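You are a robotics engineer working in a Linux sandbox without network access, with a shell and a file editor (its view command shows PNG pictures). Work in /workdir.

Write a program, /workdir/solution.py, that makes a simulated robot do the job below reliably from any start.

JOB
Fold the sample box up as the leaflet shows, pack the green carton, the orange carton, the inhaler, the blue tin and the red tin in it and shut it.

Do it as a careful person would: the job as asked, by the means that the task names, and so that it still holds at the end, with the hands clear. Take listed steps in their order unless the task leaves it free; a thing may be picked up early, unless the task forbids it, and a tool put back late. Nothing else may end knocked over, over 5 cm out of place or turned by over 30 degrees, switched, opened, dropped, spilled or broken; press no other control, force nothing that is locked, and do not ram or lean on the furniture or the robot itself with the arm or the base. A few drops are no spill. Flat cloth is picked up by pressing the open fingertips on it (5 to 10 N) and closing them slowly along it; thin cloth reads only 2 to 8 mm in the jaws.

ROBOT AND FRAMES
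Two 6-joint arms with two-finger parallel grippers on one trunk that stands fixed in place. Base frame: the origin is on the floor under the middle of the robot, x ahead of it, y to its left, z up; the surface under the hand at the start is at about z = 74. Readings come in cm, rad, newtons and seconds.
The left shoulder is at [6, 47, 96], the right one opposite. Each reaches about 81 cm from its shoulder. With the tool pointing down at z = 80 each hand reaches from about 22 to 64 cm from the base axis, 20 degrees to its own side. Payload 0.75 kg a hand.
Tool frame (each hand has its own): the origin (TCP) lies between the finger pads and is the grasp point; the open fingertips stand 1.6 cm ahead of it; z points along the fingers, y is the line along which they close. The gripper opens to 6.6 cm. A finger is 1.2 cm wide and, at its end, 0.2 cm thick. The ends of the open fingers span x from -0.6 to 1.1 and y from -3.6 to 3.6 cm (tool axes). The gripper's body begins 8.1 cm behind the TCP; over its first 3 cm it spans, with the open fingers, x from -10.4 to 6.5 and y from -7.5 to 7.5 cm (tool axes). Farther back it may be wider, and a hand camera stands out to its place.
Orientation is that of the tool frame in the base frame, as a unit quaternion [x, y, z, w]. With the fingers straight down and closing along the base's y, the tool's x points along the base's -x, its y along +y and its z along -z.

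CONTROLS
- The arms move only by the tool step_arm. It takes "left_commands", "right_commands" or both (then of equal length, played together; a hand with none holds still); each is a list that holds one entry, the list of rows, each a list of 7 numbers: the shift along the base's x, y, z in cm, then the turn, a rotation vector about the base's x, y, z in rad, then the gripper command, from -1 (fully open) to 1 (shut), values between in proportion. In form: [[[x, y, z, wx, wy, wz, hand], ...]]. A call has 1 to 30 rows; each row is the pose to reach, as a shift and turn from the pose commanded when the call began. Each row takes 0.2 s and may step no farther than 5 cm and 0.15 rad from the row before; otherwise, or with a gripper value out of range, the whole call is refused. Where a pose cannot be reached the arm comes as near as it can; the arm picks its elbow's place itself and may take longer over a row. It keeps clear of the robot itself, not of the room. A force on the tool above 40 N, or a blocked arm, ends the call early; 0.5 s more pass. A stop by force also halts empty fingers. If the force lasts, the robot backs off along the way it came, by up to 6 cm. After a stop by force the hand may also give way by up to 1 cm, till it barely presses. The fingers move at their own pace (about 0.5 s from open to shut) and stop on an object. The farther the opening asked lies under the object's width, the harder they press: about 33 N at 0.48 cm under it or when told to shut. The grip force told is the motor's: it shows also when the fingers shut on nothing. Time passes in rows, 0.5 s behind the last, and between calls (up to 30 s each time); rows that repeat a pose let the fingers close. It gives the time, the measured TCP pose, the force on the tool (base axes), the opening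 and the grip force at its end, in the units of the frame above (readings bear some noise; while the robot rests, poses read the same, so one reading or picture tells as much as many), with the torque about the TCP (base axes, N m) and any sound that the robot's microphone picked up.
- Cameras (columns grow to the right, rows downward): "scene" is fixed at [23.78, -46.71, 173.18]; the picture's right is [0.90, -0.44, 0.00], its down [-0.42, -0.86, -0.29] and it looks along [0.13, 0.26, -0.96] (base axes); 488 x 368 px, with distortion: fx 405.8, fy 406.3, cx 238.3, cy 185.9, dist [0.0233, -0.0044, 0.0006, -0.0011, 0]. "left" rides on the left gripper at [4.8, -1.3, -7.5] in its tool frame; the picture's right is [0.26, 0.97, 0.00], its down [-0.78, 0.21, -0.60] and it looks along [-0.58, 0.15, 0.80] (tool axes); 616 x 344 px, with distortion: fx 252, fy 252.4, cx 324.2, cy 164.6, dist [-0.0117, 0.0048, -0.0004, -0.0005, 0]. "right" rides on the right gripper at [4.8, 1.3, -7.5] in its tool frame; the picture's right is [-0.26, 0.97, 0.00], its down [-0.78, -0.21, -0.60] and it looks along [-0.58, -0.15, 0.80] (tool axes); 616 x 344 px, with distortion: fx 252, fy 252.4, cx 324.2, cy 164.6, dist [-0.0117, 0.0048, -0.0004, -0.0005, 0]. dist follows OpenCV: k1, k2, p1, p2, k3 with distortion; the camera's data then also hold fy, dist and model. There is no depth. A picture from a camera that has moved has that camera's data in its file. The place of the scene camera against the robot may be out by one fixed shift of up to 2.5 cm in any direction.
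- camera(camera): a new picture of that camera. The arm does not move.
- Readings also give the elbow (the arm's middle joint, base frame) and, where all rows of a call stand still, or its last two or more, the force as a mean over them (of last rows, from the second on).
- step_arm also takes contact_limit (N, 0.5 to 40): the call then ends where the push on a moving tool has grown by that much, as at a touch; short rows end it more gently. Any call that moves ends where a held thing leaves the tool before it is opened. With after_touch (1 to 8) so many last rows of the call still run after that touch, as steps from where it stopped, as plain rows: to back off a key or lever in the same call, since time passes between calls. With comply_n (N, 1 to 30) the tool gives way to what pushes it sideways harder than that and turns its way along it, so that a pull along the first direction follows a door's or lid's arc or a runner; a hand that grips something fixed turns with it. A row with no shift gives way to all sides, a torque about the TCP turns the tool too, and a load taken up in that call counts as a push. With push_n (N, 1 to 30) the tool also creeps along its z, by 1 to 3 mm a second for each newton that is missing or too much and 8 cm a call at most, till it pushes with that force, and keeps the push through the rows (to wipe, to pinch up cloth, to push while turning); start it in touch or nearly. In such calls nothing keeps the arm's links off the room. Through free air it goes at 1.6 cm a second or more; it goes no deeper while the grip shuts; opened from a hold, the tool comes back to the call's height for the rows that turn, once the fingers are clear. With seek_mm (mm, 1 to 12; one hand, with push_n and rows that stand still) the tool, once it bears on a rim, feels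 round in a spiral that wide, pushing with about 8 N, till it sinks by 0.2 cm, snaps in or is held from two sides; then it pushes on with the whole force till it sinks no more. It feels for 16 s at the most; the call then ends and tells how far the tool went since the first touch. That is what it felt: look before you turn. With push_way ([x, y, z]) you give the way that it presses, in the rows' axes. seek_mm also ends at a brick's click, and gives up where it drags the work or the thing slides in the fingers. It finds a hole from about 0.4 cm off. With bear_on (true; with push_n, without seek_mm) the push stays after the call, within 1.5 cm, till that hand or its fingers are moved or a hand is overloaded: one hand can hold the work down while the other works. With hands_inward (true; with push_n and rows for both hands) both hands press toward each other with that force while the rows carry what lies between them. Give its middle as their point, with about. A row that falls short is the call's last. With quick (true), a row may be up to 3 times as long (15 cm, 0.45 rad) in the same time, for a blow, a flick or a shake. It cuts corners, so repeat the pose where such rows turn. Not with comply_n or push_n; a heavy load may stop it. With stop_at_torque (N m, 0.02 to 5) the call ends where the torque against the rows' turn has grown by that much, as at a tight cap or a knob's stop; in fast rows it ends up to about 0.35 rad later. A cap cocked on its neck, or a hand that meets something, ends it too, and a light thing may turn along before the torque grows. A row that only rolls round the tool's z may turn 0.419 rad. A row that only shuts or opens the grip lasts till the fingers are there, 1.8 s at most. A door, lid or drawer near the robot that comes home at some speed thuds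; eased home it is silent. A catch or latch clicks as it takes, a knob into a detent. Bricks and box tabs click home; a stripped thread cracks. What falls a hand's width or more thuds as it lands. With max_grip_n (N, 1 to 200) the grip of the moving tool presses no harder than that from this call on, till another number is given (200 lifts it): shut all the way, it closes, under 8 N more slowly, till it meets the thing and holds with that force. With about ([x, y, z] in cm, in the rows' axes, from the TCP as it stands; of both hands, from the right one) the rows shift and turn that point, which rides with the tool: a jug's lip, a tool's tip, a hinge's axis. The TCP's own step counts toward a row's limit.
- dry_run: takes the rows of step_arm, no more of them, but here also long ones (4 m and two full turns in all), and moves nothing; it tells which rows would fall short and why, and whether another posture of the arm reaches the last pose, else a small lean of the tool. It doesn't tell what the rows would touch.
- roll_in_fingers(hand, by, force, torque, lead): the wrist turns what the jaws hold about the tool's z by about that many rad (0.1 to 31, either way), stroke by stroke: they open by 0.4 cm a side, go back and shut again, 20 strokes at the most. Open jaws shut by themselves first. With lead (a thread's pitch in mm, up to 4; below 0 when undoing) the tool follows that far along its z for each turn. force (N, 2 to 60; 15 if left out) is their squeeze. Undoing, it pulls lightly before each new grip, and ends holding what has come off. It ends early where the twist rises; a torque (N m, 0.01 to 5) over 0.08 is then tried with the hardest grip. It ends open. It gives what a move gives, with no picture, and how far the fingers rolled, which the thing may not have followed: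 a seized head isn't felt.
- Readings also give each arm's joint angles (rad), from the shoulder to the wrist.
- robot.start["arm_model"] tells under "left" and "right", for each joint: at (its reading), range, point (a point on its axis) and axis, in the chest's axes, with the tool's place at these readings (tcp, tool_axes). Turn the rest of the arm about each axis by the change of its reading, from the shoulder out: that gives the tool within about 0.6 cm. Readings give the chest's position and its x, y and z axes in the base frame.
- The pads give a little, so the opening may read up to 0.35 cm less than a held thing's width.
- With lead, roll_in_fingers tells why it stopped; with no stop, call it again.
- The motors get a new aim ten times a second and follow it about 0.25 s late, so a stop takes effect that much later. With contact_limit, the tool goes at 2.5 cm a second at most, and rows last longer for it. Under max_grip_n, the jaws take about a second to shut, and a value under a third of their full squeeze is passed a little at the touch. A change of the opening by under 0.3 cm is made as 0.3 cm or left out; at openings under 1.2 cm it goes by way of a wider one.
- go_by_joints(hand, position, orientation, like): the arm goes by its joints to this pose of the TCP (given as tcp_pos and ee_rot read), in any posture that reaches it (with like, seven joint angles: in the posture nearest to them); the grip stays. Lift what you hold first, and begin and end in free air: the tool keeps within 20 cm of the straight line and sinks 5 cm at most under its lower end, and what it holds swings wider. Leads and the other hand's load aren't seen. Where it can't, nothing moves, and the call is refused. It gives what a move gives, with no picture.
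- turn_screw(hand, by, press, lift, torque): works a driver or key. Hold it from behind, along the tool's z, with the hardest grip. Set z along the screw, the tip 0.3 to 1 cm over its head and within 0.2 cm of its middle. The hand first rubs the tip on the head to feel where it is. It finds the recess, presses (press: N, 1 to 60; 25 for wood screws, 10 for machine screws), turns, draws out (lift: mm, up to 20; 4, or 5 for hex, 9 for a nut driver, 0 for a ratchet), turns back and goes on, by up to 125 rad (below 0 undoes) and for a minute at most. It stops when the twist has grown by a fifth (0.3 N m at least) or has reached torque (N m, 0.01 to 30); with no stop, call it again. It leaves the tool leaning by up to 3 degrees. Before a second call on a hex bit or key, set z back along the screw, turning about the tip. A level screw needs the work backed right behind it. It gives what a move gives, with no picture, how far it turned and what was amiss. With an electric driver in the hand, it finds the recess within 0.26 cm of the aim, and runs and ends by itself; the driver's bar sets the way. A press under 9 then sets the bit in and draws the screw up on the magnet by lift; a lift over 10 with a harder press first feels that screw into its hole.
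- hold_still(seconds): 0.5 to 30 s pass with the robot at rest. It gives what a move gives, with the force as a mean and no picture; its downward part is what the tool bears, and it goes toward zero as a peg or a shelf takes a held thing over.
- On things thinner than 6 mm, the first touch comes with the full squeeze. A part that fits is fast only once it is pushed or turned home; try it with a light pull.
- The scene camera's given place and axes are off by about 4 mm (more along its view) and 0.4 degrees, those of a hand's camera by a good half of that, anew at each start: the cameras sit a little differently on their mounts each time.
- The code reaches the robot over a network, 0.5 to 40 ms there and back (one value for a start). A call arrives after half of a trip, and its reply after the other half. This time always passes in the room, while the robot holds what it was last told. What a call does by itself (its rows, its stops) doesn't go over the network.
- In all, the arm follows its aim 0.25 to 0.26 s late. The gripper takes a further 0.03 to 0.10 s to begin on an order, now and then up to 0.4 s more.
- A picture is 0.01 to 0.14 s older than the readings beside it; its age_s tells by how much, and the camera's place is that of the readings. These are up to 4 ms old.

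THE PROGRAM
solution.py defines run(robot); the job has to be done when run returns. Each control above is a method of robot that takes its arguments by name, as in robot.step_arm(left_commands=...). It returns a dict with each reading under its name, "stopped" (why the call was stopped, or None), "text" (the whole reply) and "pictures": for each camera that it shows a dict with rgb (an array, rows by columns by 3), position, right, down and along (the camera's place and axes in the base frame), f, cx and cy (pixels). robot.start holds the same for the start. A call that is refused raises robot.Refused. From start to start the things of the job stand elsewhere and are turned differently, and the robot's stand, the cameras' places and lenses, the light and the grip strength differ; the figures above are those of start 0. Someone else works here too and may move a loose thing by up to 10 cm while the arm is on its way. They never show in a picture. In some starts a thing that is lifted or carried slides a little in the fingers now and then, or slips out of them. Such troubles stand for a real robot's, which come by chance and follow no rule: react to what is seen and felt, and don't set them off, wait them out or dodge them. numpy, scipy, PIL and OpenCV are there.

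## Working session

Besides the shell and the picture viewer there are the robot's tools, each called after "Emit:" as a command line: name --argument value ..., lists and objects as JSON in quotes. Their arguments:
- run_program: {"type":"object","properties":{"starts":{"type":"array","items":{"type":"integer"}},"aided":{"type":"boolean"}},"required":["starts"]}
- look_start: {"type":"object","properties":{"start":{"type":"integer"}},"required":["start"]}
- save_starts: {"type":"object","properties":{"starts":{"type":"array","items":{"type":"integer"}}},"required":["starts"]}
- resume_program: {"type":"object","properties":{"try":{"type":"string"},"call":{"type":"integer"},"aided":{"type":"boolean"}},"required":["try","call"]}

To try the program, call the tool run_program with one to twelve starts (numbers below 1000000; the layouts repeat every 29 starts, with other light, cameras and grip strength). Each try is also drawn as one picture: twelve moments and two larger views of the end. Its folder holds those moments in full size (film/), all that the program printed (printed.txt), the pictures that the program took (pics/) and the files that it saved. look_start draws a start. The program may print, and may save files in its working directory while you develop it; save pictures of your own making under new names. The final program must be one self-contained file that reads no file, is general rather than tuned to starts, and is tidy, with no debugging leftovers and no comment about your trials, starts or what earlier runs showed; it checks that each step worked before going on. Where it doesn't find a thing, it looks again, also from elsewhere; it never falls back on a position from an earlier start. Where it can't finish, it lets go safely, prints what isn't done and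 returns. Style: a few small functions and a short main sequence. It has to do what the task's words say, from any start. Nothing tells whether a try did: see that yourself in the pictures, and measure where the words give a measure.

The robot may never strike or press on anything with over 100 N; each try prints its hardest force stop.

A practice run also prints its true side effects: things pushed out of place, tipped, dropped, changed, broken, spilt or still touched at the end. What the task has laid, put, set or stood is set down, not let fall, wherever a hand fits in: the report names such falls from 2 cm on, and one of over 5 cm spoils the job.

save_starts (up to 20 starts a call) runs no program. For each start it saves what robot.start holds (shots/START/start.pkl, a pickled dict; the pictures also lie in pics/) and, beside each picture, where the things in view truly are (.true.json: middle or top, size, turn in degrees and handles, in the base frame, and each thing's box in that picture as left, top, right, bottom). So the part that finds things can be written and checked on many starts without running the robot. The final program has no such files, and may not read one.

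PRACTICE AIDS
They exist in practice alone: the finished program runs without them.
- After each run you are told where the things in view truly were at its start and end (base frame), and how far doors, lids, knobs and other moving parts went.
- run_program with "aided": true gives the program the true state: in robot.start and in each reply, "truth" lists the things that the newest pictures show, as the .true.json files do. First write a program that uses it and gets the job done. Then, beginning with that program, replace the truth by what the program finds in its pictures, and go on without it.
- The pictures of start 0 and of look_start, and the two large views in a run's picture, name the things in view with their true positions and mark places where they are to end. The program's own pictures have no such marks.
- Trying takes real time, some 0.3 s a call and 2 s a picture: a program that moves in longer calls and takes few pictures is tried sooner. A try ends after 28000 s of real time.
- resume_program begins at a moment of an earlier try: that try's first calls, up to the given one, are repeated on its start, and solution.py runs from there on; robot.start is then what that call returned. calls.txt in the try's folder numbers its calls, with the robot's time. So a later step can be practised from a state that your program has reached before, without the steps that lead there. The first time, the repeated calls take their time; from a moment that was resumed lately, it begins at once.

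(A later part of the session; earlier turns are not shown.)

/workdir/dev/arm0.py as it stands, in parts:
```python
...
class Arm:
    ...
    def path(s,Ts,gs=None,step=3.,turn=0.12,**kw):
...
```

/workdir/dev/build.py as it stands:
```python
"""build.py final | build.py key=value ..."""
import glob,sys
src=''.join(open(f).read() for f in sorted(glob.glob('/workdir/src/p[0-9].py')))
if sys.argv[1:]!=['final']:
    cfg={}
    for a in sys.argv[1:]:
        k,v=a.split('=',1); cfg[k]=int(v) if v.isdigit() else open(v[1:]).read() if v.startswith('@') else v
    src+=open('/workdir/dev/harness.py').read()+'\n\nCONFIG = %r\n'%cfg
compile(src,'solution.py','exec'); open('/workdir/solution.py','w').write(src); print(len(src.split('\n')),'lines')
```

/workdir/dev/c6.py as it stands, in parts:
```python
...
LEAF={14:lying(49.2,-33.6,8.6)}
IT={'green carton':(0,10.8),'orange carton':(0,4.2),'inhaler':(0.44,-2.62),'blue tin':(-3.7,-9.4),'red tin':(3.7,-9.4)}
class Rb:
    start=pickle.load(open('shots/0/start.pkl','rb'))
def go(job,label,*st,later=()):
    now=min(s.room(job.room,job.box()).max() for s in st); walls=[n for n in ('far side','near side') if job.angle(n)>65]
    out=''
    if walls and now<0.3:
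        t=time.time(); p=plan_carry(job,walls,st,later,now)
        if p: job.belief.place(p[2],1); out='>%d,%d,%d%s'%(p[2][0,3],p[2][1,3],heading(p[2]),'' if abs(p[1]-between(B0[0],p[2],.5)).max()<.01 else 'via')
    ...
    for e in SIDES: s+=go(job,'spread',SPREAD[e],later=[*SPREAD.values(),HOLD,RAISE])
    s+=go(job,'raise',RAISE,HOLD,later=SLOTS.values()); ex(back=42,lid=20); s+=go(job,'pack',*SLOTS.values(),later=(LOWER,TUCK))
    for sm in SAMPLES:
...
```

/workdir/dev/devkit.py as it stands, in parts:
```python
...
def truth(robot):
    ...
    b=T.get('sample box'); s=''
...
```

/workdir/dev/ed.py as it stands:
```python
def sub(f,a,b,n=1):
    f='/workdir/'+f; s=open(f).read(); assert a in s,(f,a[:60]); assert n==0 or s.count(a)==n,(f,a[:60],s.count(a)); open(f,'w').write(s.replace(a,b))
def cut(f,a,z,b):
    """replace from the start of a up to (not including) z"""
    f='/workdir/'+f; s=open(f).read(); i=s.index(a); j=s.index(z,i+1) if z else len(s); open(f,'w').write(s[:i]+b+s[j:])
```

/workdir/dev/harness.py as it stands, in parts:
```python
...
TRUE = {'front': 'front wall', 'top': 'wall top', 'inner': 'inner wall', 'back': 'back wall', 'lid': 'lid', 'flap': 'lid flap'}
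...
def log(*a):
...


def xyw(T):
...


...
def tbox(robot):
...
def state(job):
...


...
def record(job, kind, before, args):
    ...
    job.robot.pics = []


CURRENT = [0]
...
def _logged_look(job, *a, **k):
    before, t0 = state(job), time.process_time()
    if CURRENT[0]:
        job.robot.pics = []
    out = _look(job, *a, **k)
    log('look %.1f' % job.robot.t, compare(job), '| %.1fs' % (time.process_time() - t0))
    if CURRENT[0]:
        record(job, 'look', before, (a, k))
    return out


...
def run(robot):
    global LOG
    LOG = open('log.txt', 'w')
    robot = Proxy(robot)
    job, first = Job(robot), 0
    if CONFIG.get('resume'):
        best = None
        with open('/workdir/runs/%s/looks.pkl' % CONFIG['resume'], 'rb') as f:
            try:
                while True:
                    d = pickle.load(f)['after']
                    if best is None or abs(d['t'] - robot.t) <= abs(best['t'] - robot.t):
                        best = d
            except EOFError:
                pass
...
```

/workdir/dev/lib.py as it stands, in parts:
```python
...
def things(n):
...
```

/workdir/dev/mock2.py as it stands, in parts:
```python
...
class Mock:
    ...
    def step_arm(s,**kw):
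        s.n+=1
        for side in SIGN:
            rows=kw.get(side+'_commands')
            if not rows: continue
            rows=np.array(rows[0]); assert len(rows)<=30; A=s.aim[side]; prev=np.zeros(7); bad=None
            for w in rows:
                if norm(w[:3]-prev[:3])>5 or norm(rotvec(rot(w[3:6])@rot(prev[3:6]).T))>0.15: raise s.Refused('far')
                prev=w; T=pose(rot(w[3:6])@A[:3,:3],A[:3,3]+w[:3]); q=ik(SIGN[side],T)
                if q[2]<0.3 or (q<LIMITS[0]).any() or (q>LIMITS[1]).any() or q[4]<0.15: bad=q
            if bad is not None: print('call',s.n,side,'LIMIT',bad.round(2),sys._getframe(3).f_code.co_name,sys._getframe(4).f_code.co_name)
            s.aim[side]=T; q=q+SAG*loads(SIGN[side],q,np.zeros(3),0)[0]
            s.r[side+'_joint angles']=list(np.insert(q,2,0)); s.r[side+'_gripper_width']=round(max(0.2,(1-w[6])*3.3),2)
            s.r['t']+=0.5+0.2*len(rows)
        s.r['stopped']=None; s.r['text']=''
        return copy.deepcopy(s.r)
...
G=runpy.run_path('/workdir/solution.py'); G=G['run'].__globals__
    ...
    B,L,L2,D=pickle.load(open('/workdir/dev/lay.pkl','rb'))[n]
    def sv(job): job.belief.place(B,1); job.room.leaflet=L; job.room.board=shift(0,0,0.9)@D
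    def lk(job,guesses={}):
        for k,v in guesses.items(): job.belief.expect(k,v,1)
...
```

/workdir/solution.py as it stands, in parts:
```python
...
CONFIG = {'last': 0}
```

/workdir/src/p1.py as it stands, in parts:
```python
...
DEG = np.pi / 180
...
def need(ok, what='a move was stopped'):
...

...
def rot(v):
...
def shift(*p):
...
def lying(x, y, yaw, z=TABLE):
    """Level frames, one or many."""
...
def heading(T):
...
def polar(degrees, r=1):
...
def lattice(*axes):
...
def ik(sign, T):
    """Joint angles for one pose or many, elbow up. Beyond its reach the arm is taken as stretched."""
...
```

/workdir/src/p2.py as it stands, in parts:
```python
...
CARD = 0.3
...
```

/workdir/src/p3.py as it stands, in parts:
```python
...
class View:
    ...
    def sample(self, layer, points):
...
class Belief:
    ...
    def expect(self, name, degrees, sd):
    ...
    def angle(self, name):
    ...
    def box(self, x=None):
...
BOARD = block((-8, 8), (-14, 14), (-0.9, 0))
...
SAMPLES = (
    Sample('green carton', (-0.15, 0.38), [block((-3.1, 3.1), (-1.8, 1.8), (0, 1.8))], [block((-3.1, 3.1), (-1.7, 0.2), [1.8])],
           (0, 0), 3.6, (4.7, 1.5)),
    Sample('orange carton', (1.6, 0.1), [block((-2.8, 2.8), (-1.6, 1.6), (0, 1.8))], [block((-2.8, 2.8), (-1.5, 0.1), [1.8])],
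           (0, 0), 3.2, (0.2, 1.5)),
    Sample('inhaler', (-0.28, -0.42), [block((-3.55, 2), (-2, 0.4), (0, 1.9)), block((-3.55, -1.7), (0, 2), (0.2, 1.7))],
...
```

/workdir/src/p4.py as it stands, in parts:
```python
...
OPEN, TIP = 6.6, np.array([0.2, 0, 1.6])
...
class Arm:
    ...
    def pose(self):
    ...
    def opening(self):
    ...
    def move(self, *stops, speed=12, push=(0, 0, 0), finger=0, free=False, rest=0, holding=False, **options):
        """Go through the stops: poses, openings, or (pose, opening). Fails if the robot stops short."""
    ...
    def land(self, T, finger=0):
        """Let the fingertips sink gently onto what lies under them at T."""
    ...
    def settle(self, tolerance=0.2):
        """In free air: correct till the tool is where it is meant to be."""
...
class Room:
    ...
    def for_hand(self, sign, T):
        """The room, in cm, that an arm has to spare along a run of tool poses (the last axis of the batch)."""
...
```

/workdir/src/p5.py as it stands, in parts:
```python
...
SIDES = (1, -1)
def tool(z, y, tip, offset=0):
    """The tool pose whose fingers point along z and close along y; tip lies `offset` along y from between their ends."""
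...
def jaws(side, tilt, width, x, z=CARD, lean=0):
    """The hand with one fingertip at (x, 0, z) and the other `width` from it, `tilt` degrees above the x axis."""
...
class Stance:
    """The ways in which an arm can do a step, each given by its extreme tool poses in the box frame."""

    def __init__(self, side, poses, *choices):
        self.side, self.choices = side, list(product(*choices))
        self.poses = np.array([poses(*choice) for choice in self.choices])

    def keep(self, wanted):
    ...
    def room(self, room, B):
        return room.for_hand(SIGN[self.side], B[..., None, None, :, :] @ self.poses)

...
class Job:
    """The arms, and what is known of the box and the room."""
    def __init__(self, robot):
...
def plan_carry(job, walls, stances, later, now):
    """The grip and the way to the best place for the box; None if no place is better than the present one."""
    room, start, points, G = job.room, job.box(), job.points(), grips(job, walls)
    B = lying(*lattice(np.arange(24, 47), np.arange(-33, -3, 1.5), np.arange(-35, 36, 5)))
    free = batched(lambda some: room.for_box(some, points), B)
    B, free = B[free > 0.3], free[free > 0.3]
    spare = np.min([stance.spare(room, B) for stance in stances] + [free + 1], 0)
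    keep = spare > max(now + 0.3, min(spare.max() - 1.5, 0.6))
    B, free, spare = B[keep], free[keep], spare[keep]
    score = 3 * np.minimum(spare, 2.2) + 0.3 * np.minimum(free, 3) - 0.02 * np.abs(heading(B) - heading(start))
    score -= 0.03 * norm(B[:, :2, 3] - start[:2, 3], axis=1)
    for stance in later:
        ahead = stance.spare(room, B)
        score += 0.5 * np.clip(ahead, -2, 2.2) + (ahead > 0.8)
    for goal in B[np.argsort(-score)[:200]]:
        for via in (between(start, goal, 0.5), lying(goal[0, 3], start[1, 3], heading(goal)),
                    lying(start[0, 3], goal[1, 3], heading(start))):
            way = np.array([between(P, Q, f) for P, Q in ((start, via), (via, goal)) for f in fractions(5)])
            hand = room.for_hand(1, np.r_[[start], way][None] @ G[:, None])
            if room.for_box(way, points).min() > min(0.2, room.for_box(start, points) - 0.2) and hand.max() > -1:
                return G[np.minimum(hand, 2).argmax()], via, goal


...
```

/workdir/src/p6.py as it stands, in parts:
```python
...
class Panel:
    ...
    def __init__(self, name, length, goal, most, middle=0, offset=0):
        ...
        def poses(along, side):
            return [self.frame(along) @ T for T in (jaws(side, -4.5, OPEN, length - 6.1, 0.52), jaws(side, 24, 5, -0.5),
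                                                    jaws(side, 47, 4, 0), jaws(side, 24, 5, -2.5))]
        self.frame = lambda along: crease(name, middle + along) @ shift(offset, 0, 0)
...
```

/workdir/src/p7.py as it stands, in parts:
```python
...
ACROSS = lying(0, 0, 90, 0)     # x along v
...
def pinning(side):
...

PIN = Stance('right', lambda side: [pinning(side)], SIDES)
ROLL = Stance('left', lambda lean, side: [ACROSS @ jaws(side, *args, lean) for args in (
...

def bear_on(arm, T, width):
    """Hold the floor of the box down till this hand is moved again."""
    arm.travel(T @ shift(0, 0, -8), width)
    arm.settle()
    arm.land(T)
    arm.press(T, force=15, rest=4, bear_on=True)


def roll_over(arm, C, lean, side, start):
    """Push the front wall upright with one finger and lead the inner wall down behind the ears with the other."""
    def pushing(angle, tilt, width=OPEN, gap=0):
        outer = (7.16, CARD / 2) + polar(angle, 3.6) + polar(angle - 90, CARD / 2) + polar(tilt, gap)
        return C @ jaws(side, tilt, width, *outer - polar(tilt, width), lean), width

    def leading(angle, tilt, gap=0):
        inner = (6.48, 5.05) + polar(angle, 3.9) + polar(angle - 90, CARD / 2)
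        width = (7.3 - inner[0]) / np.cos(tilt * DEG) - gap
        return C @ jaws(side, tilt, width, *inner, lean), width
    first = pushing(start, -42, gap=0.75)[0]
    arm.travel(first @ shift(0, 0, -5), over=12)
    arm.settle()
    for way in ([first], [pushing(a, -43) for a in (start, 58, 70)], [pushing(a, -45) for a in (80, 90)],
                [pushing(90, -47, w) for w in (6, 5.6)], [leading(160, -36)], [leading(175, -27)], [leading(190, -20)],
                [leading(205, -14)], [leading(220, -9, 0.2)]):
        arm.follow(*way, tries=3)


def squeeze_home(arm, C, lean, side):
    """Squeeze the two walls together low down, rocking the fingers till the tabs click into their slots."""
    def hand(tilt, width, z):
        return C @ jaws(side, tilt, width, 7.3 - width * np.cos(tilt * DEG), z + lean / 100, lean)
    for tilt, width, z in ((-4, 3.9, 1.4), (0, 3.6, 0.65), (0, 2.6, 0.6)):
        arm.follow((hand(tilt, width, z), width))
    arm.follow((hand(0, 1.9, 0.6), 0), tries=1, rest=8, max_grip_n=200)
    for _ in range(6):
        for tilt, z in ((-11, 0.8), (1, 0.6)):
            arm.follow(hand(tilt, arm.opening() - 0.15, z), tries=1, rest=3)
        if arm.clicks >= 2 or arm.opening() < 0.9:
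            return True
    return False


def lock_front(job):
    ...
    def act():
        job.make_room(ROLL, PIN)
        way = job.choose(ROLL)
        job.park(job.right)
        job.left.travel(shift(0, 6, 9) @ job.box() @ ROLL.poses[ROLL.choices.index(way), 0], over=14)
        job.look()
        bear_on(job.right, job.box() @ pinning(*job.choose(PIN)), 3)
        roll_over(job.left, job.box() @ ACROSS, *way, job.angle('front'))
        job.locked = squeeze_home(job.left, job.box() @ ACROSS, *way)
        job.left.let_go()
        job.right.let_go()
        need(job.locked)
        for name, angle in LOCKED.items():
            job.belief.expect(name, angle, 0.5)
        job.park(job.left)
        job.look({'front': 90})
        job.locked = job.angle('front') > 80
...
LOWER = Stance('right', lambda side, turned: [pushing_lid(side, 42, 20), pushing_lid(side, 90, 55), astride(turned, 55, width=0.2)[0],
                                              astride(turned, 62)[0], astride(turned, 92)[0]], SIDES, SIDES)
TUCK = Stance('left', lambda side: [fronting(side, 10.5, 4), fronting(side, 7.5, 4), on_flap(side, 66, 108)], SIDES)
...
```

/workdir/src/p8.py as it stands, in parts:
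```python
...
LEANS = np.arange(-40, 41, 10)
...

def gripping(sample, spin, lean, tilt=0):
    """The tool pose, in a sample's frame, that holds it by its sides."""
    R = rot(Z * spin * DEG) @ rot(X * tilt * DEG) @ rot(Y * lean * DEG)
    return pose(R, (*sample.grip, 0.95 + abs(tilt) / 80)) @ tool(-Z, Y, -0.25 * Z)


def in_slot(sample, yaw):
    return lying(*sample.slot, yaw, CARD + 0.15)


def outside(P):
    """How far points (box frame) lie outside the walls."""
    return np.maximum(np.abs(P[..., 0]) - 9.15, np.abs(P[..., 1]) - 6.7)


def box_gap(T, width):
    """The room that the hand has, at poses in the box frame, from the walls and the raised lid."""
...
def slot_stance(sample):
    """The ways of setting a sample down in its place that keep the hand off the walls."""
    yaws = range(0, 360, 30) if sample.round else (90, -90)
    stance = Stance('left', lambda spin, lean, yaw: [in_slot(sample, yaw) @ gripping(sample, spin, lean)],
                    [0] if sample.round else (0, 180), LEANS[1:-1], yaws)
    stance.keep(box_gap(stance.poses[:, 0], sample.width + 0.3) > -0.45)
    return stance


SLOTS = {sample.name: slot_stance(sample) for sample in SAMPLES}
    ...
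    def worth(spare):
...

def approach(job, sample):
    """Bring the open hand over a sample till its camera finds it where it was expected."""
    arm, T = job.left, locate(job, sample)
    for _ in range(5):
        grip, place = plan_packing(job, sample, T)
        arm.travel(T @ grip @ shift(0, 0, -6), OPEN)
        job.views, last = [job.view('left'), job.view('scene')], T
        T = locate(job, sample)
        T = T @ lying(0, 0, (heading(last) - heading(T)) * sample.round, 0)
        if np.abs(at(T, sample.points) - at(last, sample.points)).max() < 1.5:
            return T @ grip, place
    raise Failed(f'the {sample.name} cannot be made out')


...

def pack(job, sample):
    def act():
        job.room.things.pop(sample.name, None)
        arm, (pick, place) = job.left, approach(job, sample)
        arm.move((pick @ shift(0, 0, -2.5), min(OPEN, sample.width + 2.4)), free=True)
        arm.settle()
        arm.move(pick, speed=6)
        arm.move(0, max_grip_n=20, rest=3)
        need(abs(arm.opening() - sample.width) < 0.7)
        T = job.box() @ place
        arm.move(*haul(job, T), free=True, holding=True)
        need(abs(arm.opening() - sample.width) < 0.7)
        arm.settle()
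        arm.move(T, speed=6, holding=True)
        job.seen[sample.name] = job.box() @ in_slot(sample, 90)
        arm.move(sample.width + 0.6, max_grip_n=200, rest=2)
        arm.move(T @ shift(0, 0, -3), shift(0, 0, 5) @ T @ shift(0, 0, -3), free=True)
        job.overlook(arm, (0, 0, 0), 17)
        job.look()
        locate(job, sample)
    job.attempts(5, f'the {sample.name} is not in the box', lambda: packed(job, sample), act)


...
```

```bash
cd /workdir; python - <<'E'
import sys; sys.path.insert(0,'dev')
from ed import *
cut('src/p8.py','def gripping','def outside','''def gripping(sample, spin, lean, tilt=0):
    """The tool pose, in a sample's frame, with the open fingers astride it and touching what it lies on."""
    R = rot(X * tilt * DEG) @ rot(Y * lean * DEG)
    tip = (-lean / 50, 0, 0.75 * np.sin(abs(lean) * DEG) + OPEN / 2 * np.sin(abs(tilt) * DEG))
    return lying(*sample.grip, spin, 0) @ pose(R, tip) @ tool(-Z, Y, 0)


def in_slot(sample, yaw):
    return lying(*sample.slot, yaw, CARD + 0.55)


''')
sub('src/p8.py','LEANS[1:-1], yaws)','LEANS[1:-1], yaws, slack=0.9)')
sub('src/p5.py','''    def __init__(self, side, poses, *choices):
        self.side, self.choices = side, list(product(*choices))''','''    def __init__(self, side, poses, *choices, slack=0):
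        self.side, self.choices, self.slack = side, list(product(*choices)), slack''')
sub('src/p5.py','B[..., None, None, :, :] @ self.poses)','B[..., None, None, :, :] @ self.poses) + self.slack')
cut('src/p8.py','    skews = ','def approach','''    ways = ([0], LEANS, range(0, 360, 20), [0]) if sample.round else ((0, 180), LEANS, range(-20, 21, 10), range(-18, 19, 9))
    spin, lean, skew, tilt = lattice(*ways)
    picks = np.array([T @ gripping(sample, *args) for args in zip(spin + skew, lean, tilt)])
    raised = shift(0, 0, 1.5) @ picks
    pick = np.minimum(room.for_hand(-1, raised[:, None]), box_gap(inv(B) @ raised, sample.width + 1.5)) + 0.7
    pick = worth(pick) - 0.015 * np.abs(lean) - 0.006 * tilt ** 2 - 0.05 * np.abs(skew) * (not sample.round)
    place = worth(slot.room(room, B)) + np.minimum(box_gap(slot.poses[:, 0], sample.width + 0.3), 0.5)
    end_spin, end_lean, _ = np.transpose(slot.choices)
    roll = np.abs(ik(-1, picks)[:, None, 5] - ik(-1, B @ slot.poses[:, 0])[:, 5])
    score = pick[:, None] + place - 0.003 * (lean[:, None] - end_lean) ** 2 - 99 * (spin[:, None] != end_spin) - 0.1 * roll
    i, j = np.unravel_index(score.argmax(), score.shape)
    job.debug = (lean[i], skew[i], tilt[i], end_lean[j], round(pick[i], 1), round(place[j], 1), round(roll[i, j], 1))
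    return inv(T) @ picks[i], slot.poses[j, 0]


''')
cut('src/p8.py','def pack(job','        T = job.box() @ place','''def take(arm, sample, T):
    """Feel for what the sample lies on, lift the fingertips a little, and grip."""
    arm.move((T @ shift(0, 0, -2.8), min(OPEN, sample.width + 3)), free=True)
    arm.settle()
    arm.land(T)
    arm.move(shift(0, 0, arm.pose()[2, 3] - T[2, 3] + 0.4 - 2.3 * abs(T[2, 1])) @ T, free=True)
    arm.move(0, max_grip_n=20, rest=3)
    need(abs(arm.opening() - sample.width) < 0.7)


def pack(job, sample):
    def act():
        job.room.things.pop(sample.name, None)
        arm, (pick, place) = job.left, approach(job, sample)
        take(arm, sample, pick)
''')
sub('src/p5.py','''    B, free, spare = B[keep], free[keep], spare[keep]
''','''    if not keep.any():
        return None
    B, free, spare = B[keep], free[keep], spare[keep]
''')
sub('src/p7.py','later=SLOTS.values())','later=(*SLOTS.values(), LOWER, TUCK))')
sub('dev/c6.py','later=SLOTS.values())','later=(*SLOTS.values(), LOWER, TUCK))')
E
(python dev/c6.py $(seq 0 14) > /tmp/a.txt &  python dev/c6.py $(seq 15 28) > /tmp/b.txt; wait); cat /tmp/a.txt /tmp/b.txt
```

```text
 0 42,-26,5 7s  roll>31,-12,-10 L10 flap>46,-16,-10 raise>30,-12,-5
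 1 32,-17,-22 10s  near side>38,-19,-20 ffe>36,-18,0 roll>35,-9,0 L10 near wing>39,-9,0 raise>30,-12,0
 2 36,-31,-3 12s  near side>44,-33,-5 roll>29,-16,-10[0.2] L20 flap>45,-21,0 raise>29,-13,25via[-0.5] pack>27,-13,0[0.0] gre(-30 -10 -9>-20 0.1 1.2)
 3 34,-15,21 9s  near side>40,-18,5 roll>38,-7,5 L10 raise>30,-12,0
 4 32,-12,-29 11s  near side>39,-24,-20 roll>34,-12,-20 L20 flap>41,-9,-5 raise>30,-12,0
 5 37,-15,5 9s  near side>40,-16,5 roll>33,-9,5 L0 near wing>37,-7,5 raise>30,-12,0
 6 27,-22,-6 12s  near side>40,-25,-5 roll>29,-12,-5 L10 flap>31,-33,35 spread>31,-13,14 pack>30,-10,-5
 7 27,-23,-24 9s  near side>39,-24,-25 roll>34,-12,-20 L20 flap>44,-10,-14 raise>30,-12,0 gre(20 0 -9>20 0.7 1.3)
 8 32,-15,-18 9s  near side>39,-22,0 ffe>35,-19,0 roll>30,-9,0 L0 near wing>32,-6,20 raise>30,-12,0
 9 29,-22,-14 8s  near side>40,-24,0 roll>30,-12,-5 L10 flap>39,-10,0 raise>30,-12,0
10 36,-8,14 9s  far side[0.2] near side>40,-19,-10 roll>37,-10,-10 L20 near wing>43,-10,-10 raise>30,-12,0
11 34,-22,-7 10s  near side>40,-22,-5 roll>30,-10,-5 L0 flap>42,-10,-5 raise>30,-12,0
12 33,-6,-14 15s  near side>38,-18,-14 ffe>34,-18,-14 nbe>38,-16,-10 roll>36,-10,-10 L20 near wing>39,-6,0 spread>32,-12,5 pack>32,-9,5
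13 32,-14,22 9s  near side>40,-27,0 ffe>35,-19,0 roll>35,-9,0 L10 near wing>37,-7,5 raise>30,-12,0
14 27,-24,-9 8s  near side>32,-33,-20[-1.7] nbe>36,-18,0 roll>32,-9,0 L0 near wing>35,-7,10 spread>31,-12,10
15 29,-16,31 9s  near side>40,-18,-5 roll>36,-9,-5 L10 near wing>41,-9,-5 raise>30,-12,0
16 34,-11,-11 11s  near side>40,-19,-10 roll>37,-10,-10 L20 near wing>43,-10,-10 raise>30,-12,0
17 29,-17,-8 9s  near side>39,-19,-14 roll>34,-12,-14 L20 flap>40,-4,-5 raise>30,-12,0
18 38,-9,-29 11s  top>35,-18,-25 roll>34,-12,-20 L20 flap>41,-9,-5 raise>30,-12,0 red(-30 300 0>-30 -0.8 2.0)
19 38,-23,19 6s  roll>30,-10,10 L0 near wing>40,-15,10via raise>30,-12,0
20 29,-17,-26 11s  near side>39,-21,-25 roll>34,-9,-20 L10 flap>46,-12,-20 raise>30,-12,0
21 36,-21,-2 11s  near side>42,-21,0 roll>36,-9,0 L10 near wing>41,-9,0 raise>31,-12,5 gre(-30 -20 -18>-20 -2.9 1.2) ora(-20 0 -9>-20 0.6 2.0)
22 43,-17,-2 4s  roll>40,-7,-5 L10 raise>30,-12,0
23 45,-25,-11 8s  roll>34,-12,-14 L20 flap>45,-13,-10 raise>31,-10,0[0.3]
24 39,-24,-9 11s  near side>42,-25,-10 roll>37,-10,-10 L20 near wing>45,-10,-10 raise>31,-12,0
25 38,-10,22 10s  near side[0.0] far side>38,-15,20 roll>36,-7,14 L0 raise>32,-12,14 gre(30 10 -9>20 -0.2 1.3)
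26 43,-22,10 7s  roll>29,-12,-5 L10 flap>43,-13,-5 raise>30,-12,0
27 35,-19,-10 8s  near side>40,-24,0 roll>33,-9,0 L0 near wing>39,-9,0 raise>30,-12,0
28 29,-12,24 9s  near side>40,-16,0 roll>36,-9,0 L10 near wing>39,-9,0 raise>30,-12,0
```

```bash
cd /workdir; python - <<'E'
import sys; sys.path.insert(0,'dev')
from ed import *
sub('dev/harness.py','''    if CURRENT[0]:
        record(job, 'look', before, (a, k))
    return out
''','''    if CONFIG.get('rescue') and CURRENT[0]:
        robot, B = job.robot, tbox(job.robot)
        E = inv(B) @ job.box()
        if norm(E[:2, 3]) > 1.6 or abs(heading(E)) > 4:
            log('  RESCUE box'); job.belief.place(B, 0.3)
        for n, m in TRUE.items():
            if m in robot.truth and robot.fresh[m] > robot.t - 12 and abs(job.angle(n) - robot.truth[m]['now']) > 9:
                log('  RESCUE', n); job.belief.expect(n, robot.truth[m]['now'], 2)
    if CURRENT[0]:
        record(job, 'look', before, (a, k))
    return out


_locate = locate


def locate(job, sample):
    before = state(job)
    T = _locate(job, sample)
    t = job.robot.truth.get(sample.name)
    if CURRENT[0]:
        log('  locate %.1f' % job.robot.t, sample.name, xyw(T), 'in box', xyw(inv(job.box()) @ T), *(['off', xyw(inv(lying(*t['centre'][:2], t['yaw'])) @ T), 'z', t['centre'][2], 'tilt', t['tilt']] if t else []))
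        record(job, 'locate', before, sample.name)
    return T


_take = take


def take(arm, sample, T):
    log('> take', sample.name, JOB[0].debug)
    try:
        _take(arm, sample, T)
    finally:
        log('  opening', arm.opening(), 'dz %.2f' % (arm.pose()[2, 3] - T[2, 3]))


JOB = []
''')
sub('dev/harness.py',"    job, first = Job(robot), 0\n","    job, first = Job(robot), 0\n    JOB.append(job)\n")
sub('dev/mock2.py','''    def sv(job): job.belief.place(B,1); job.room.leaflet=L; job.room.board=shift(0,0,0.9)@D
''','''    IT={'green carton':(0,10.8),'orange carton':(0,4.2),'inhaler':(0.44,-2.62),'blue tin':(-3.7,-9.4),'red tin':(3.7,-9.4)}
    def sv(job):
        job.belief.place(B,1); job.room.leaflet=L; job.room.things['board']=shift(0,0,0.9)@D,BOARD
        for s in SAMPLES: job.seen[s.name]=shift(0,0,0.9)@D@shift(*IT[s.name],0); job.room.things[s.name]=job.seen[s.name],s.points
        job.view=lambda name:None
    def lc(job,s): m.w=s.width; return job.seen[s.name]
    G['_locate']=lc; G['state']=lambda job:None
''')
sub('dev/mock2.py',"max(0.2,(1-w[6])*3.3)","max(getattr(s,'w',0.2),(1-w[6])*3.3)")
E
python dev/build.py last=0; python dev/mock2.py 5 | cut -c1-220; python dev/build.py; for n in 21 2 14; do python dev/mock2.py $n x | cut -c1-150 | grep -v -e ^look -e '^> s' -e locate -e opening -e '^> [bfrlt]' | tr '\n' ';'; echo; done
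```

```text
1764 lines
== find the things 0
STOPPED the table is not to be seen 37 File "/workdir/solution.py", line 24, in need
cpu 4 mem 160
12 calls
1764 lines
== s 0;leaflet (67.0 -19.2 -19.4) board [('boa', '(55.9 17.8 -127.0)'), ('gre', '(64.5 11.3 -127.0)'), ('ora', '(59.2 15.3 -127.0)'), ('inh', '(53.5 19.0 -12;== fold the walls 0;> carry (40.0 -21.0 0.0);== lock the front wall 279;> carry (36.0 -9.0 0.0);== crease the lid 346;> carry (39.0 -9.0 0.0);== raise the lid 521;> carry (30.0 -12.0 0.0);== pack the samples 617;== shut the lid 766;DONE 821;cpu 15 mem 118;512 calls;
== s 0;leaflet (65.1 -34.2 -14.6) board [('boa', '(40.8 5.6 -159.0)'), ('gre', '(44.7 -4.5 -159.0)'), ('ora', '(42.3 1.7 -159.0)'), ('inh', '(39.5 7.9 -159.0;== fold the walls 0;> carry (44.0 -33.0 -5.0);== lock the front wall 280;> carry (29.0 -16.5 -10.0);== crease the lid 346;> carry (45.0 -21.0 0.0);== raise the lid 523;> carry (29.0 -13.5 25.0);== pack the samples 614;> carry (27.0 -13.5 0.0);== shut the lid 757;DONE 811;cpu 22 mem 118;call 179 left LIMIT [ 1.11  0.55  1.8   1.73  0.1  -0.62] travel roll_over;call 180 left LIMIT [ 1.11  0.52  1.79  1.73  0.1  -0.62] settle roll_over;call 181 left LIMIT [ 1.11  0.55  1.8   1.74  0.1  -0.63] settle roll_over;call 182 left LIMIT [ 1.11  0.52  1.79  1.74  0.1  -0.63] settle roll_over;call 183 left LIMIT [ 1.11  0.56  1.81  1.74  0.1  -0.63] settle roll_over;call 184 left LIMIT [ 1.12  0.71  1.62  1.66  0.09 -0.54] follow roll_over;call 185 left LIMIT [ 1.12  0.7   1.62  1.62  0.09 -0.5 ] follow roll_over;call 186 left LIMIT [ 1.14  0.71  1.56  1.16  0.09 -0.01] follow roll_over;call 187 left LIMIT [ 1.15  0.72  1.53  1.38  0.09 -0.21] follow roll_over;call 188 left LIMIT [ 1.15  0.72  1.54  1.37  0.09 -0.21] follow roll_over;call 189 left LIMIT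 [ 1.14  0.71  1.59  1.97  0.13 -0.8 ] follow roll_over;call 190 left LIMIT [ 1.14  0.72  1.58  1.94  0.13 -0.77] follow roll_over;call 191 left LIMIT [1.16 0.74 1.5  0.59 0.1  0.55] follow roll_over;call 243 right LIMIT [ 0.19  0.47  2.19 -2.08  0.11  0.67] press stroke;call 244 right LIMIT [ 0.19  0.46  2.21 -2.22  0.13  0.82] press stroke;call 252 right LIMIT [ 0.18  0.48  2.15 -1.95  0.1   0.53] press stroke;call 253 right LIMIT [ 0.18  0.48  2.16 -2.02  0.11  0.61] press stroke;call 261 right LIMIT [ 0.19  0.47  2.2  -2.17  0.12  0.76] press stroke;call 262 right LIMIT [ 0.19  0.46  2.22 -2.25  0.13  0.85] press stroke;call 270 right LIMIT [ 0.19  0.46  2.21 -2.35  0.14  0.94] press bend_over;call 271 right LIMIT [ 0.18  0.47  2.16 -1.13  0.1  -0.28] press bend_over;call 272 right LIMIT [ 0.18  0.45  2.14 -1.46  0.09  0.04] press bend_over;518 calls;
== s 0;leaflet (49.0 -35.2 7.5) board [('boa', '(44.8 15.7 -65.0)'), ('gre', '(54.6 20.3 -65.0)'), ('ora', '(48.6 17.5 -65.0)'), ('inh', '(42.6 14.2 -65.0)');== fold the walls 0;> carry (33.0 -16.5 -15.0);> carry (36.0 -16.5 -5.0);> carry (31.0 -18.0 0.0);> carry (36.0 -19.5 0.0);== lock the front wall 313;> carry (32.0 -9.0 0.0);== crease the lid 381;> carry (35.0 -7.5 10.0);== raise the lid 556;> carry (31.0 -12.0 10.0);== pack the samples 649;== shut the lid 779;DONE 843;cpu 18 mem 118;530 calls;
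```

```bash
cd /workdir; python - <<'E'
import sys; sys.path.insert(0,'dev')
from ed import *
cut('src/p7.py',"PIN = Stance","def bear_on",'''def rolling(lean, side, tilt, width, x, z):
    """Jaws that close along v. As they come upright they lean sideways, which lengthens the arm's reach."""
    return ACROSS @ jaws(side, tilt, width, x, z, lean * np.clip(1.45 + tilt / 25, 0, 1))


PIN = Stance('right', lambda side: [pinning(side)], SIDES)
ROLL = Stance('left', lambda lean, side: [rolling(lean, side, *args) for args in (
    (-45, OPEN, 5.6, 6.4), (-36, 5.5, 2.9, 6.5), (-20, 5, 2.4, 4.9), (2, 1, 6.3, 0.7))], (0, 10, 20), SIDES)


''')
sub('src/p7.py','def roll_over(arm, C, lean','def roll_over(arm, B, lean')
sub('src/p7.py','C @ jaws(side, tilt, width, *outer - polar(tilt, width), lean), width','B @ rolling(lean, side, tilt, width, *outer - polar(tilt, width)), width')
sub('src/p7.py','C @ jaws(side, tilt, width, *inner, lean), width','B @ rolling(lean, side, tilt, width, *inner), width')
sub('src/p7.py','def squeeze_home(arm, C, lean','def squeeze_home(arm, B, lean')
sub('src/p7.py','C @ jaws(side, tilt, width, 7.3 - width * np.cos(tilt * DEG), z + lean / 100, lean)','B @ rolling(lean, side, tilt, width, 7.3 - width * np.cos(tilt * DEG), z + lean / 100)')
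sub('src/p7.py','job.box() @ ACROSS, *way','job.box(), *way',2)
sub('src/p6.py','''jaws(side, 24, 5, -0.5),
                                                    jaws(side, 47, 4, 0), jaws(side, 24, 5, -2.5))]''','''jaws(side, 24, 5, -2.5),
                                                    *[jaws(side, tilt, 4.5, -0.3) for tilt in (27, 37, 47)])]''')
E
python dev/build.py; for n in 2 0; do python dev/mock2.py $n x | cut -c1-150 | grep -v -e ^look -e '^> s' -e locate -e opening -e '^> [bfrlt]' -e leafl| tr '\n' ';'; echo; done; (python dev/c6.py $(seq 0 14) > /tmp/a.txt &  python dev/c6.py $(seq 15 28) > /tmp/b.txt; wait); cat /tmp/a.txt /tmp/b.txt | grep '\['
```

```text
1769 lines
== s 0;== fold the walls 0;> carry (44.0 -33.0 -5.0);== lock the front wall 280;> carry (29.0 -16.5 -10.0);== crease the lid 348;> carry (34.0 -25.5 30.0);== raise the lid 525;> carry (29.0 -13.5 25.0);== pack the samples 627;> carry (27.0 -13.5 0.0);== shut the lid 770;DONE 824;cpu 23 mem 124;522 calls;
== s 0;== fold the walls 0;== lock the front wall 270;> carry (30.0 -13.5 -10.0);== crease the lid 338;> carry (46.0 -16.5 -10.0);== raise the lid 516;> carry (30.0 -12.0 -5.0);== pack the samples 613;== shut the lid 752;DONE 808;cpu 11 mem 125;507 calls;
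 2 36,-31,-3 12s  near side>44,-33,-5 roll>29,-16,-10[0.2] L20 flap>34,-25,29 raise>29,-13,25[-0.5] pack>27,-13,0[0.0] gre(-30 -10 -9>-20 0.1 1.2)
10 36,-8,14 10s  far side[0.2] near side>40,-19,-10 roll>37,-10,-10 L20 near wing>43,-10,-10 raise>30,-12,0
14 27,-24,-9 8s  near side>32,-33,-20[-1.7] nbe>36,-18,0 roll>32,-12,0 L10 near wing>35,-7,10 spread>31,-12,10
23 45,-25,-11 8s  roll>34,-12,-14 L20 flap>45,-13,-10 raise>31,-10,0[0.3]
25 38,-10,22 11s  near side[0.0] far side>42,-19,10 roll>37,-9,10 L10 raise>31,-10,10[0.4] gre(30 10 -9>20 -0.2 1.3)
```

```bash
cd /workdir; python dev/build.py rescue=1; (for i in $(seq 1 400); do echo $(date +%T) $(free -m | grep Mem) $(pgrep -c python); sleep 15; done > /tmp/mem.log 2>&1 &)
```

```text
1769 lines
```

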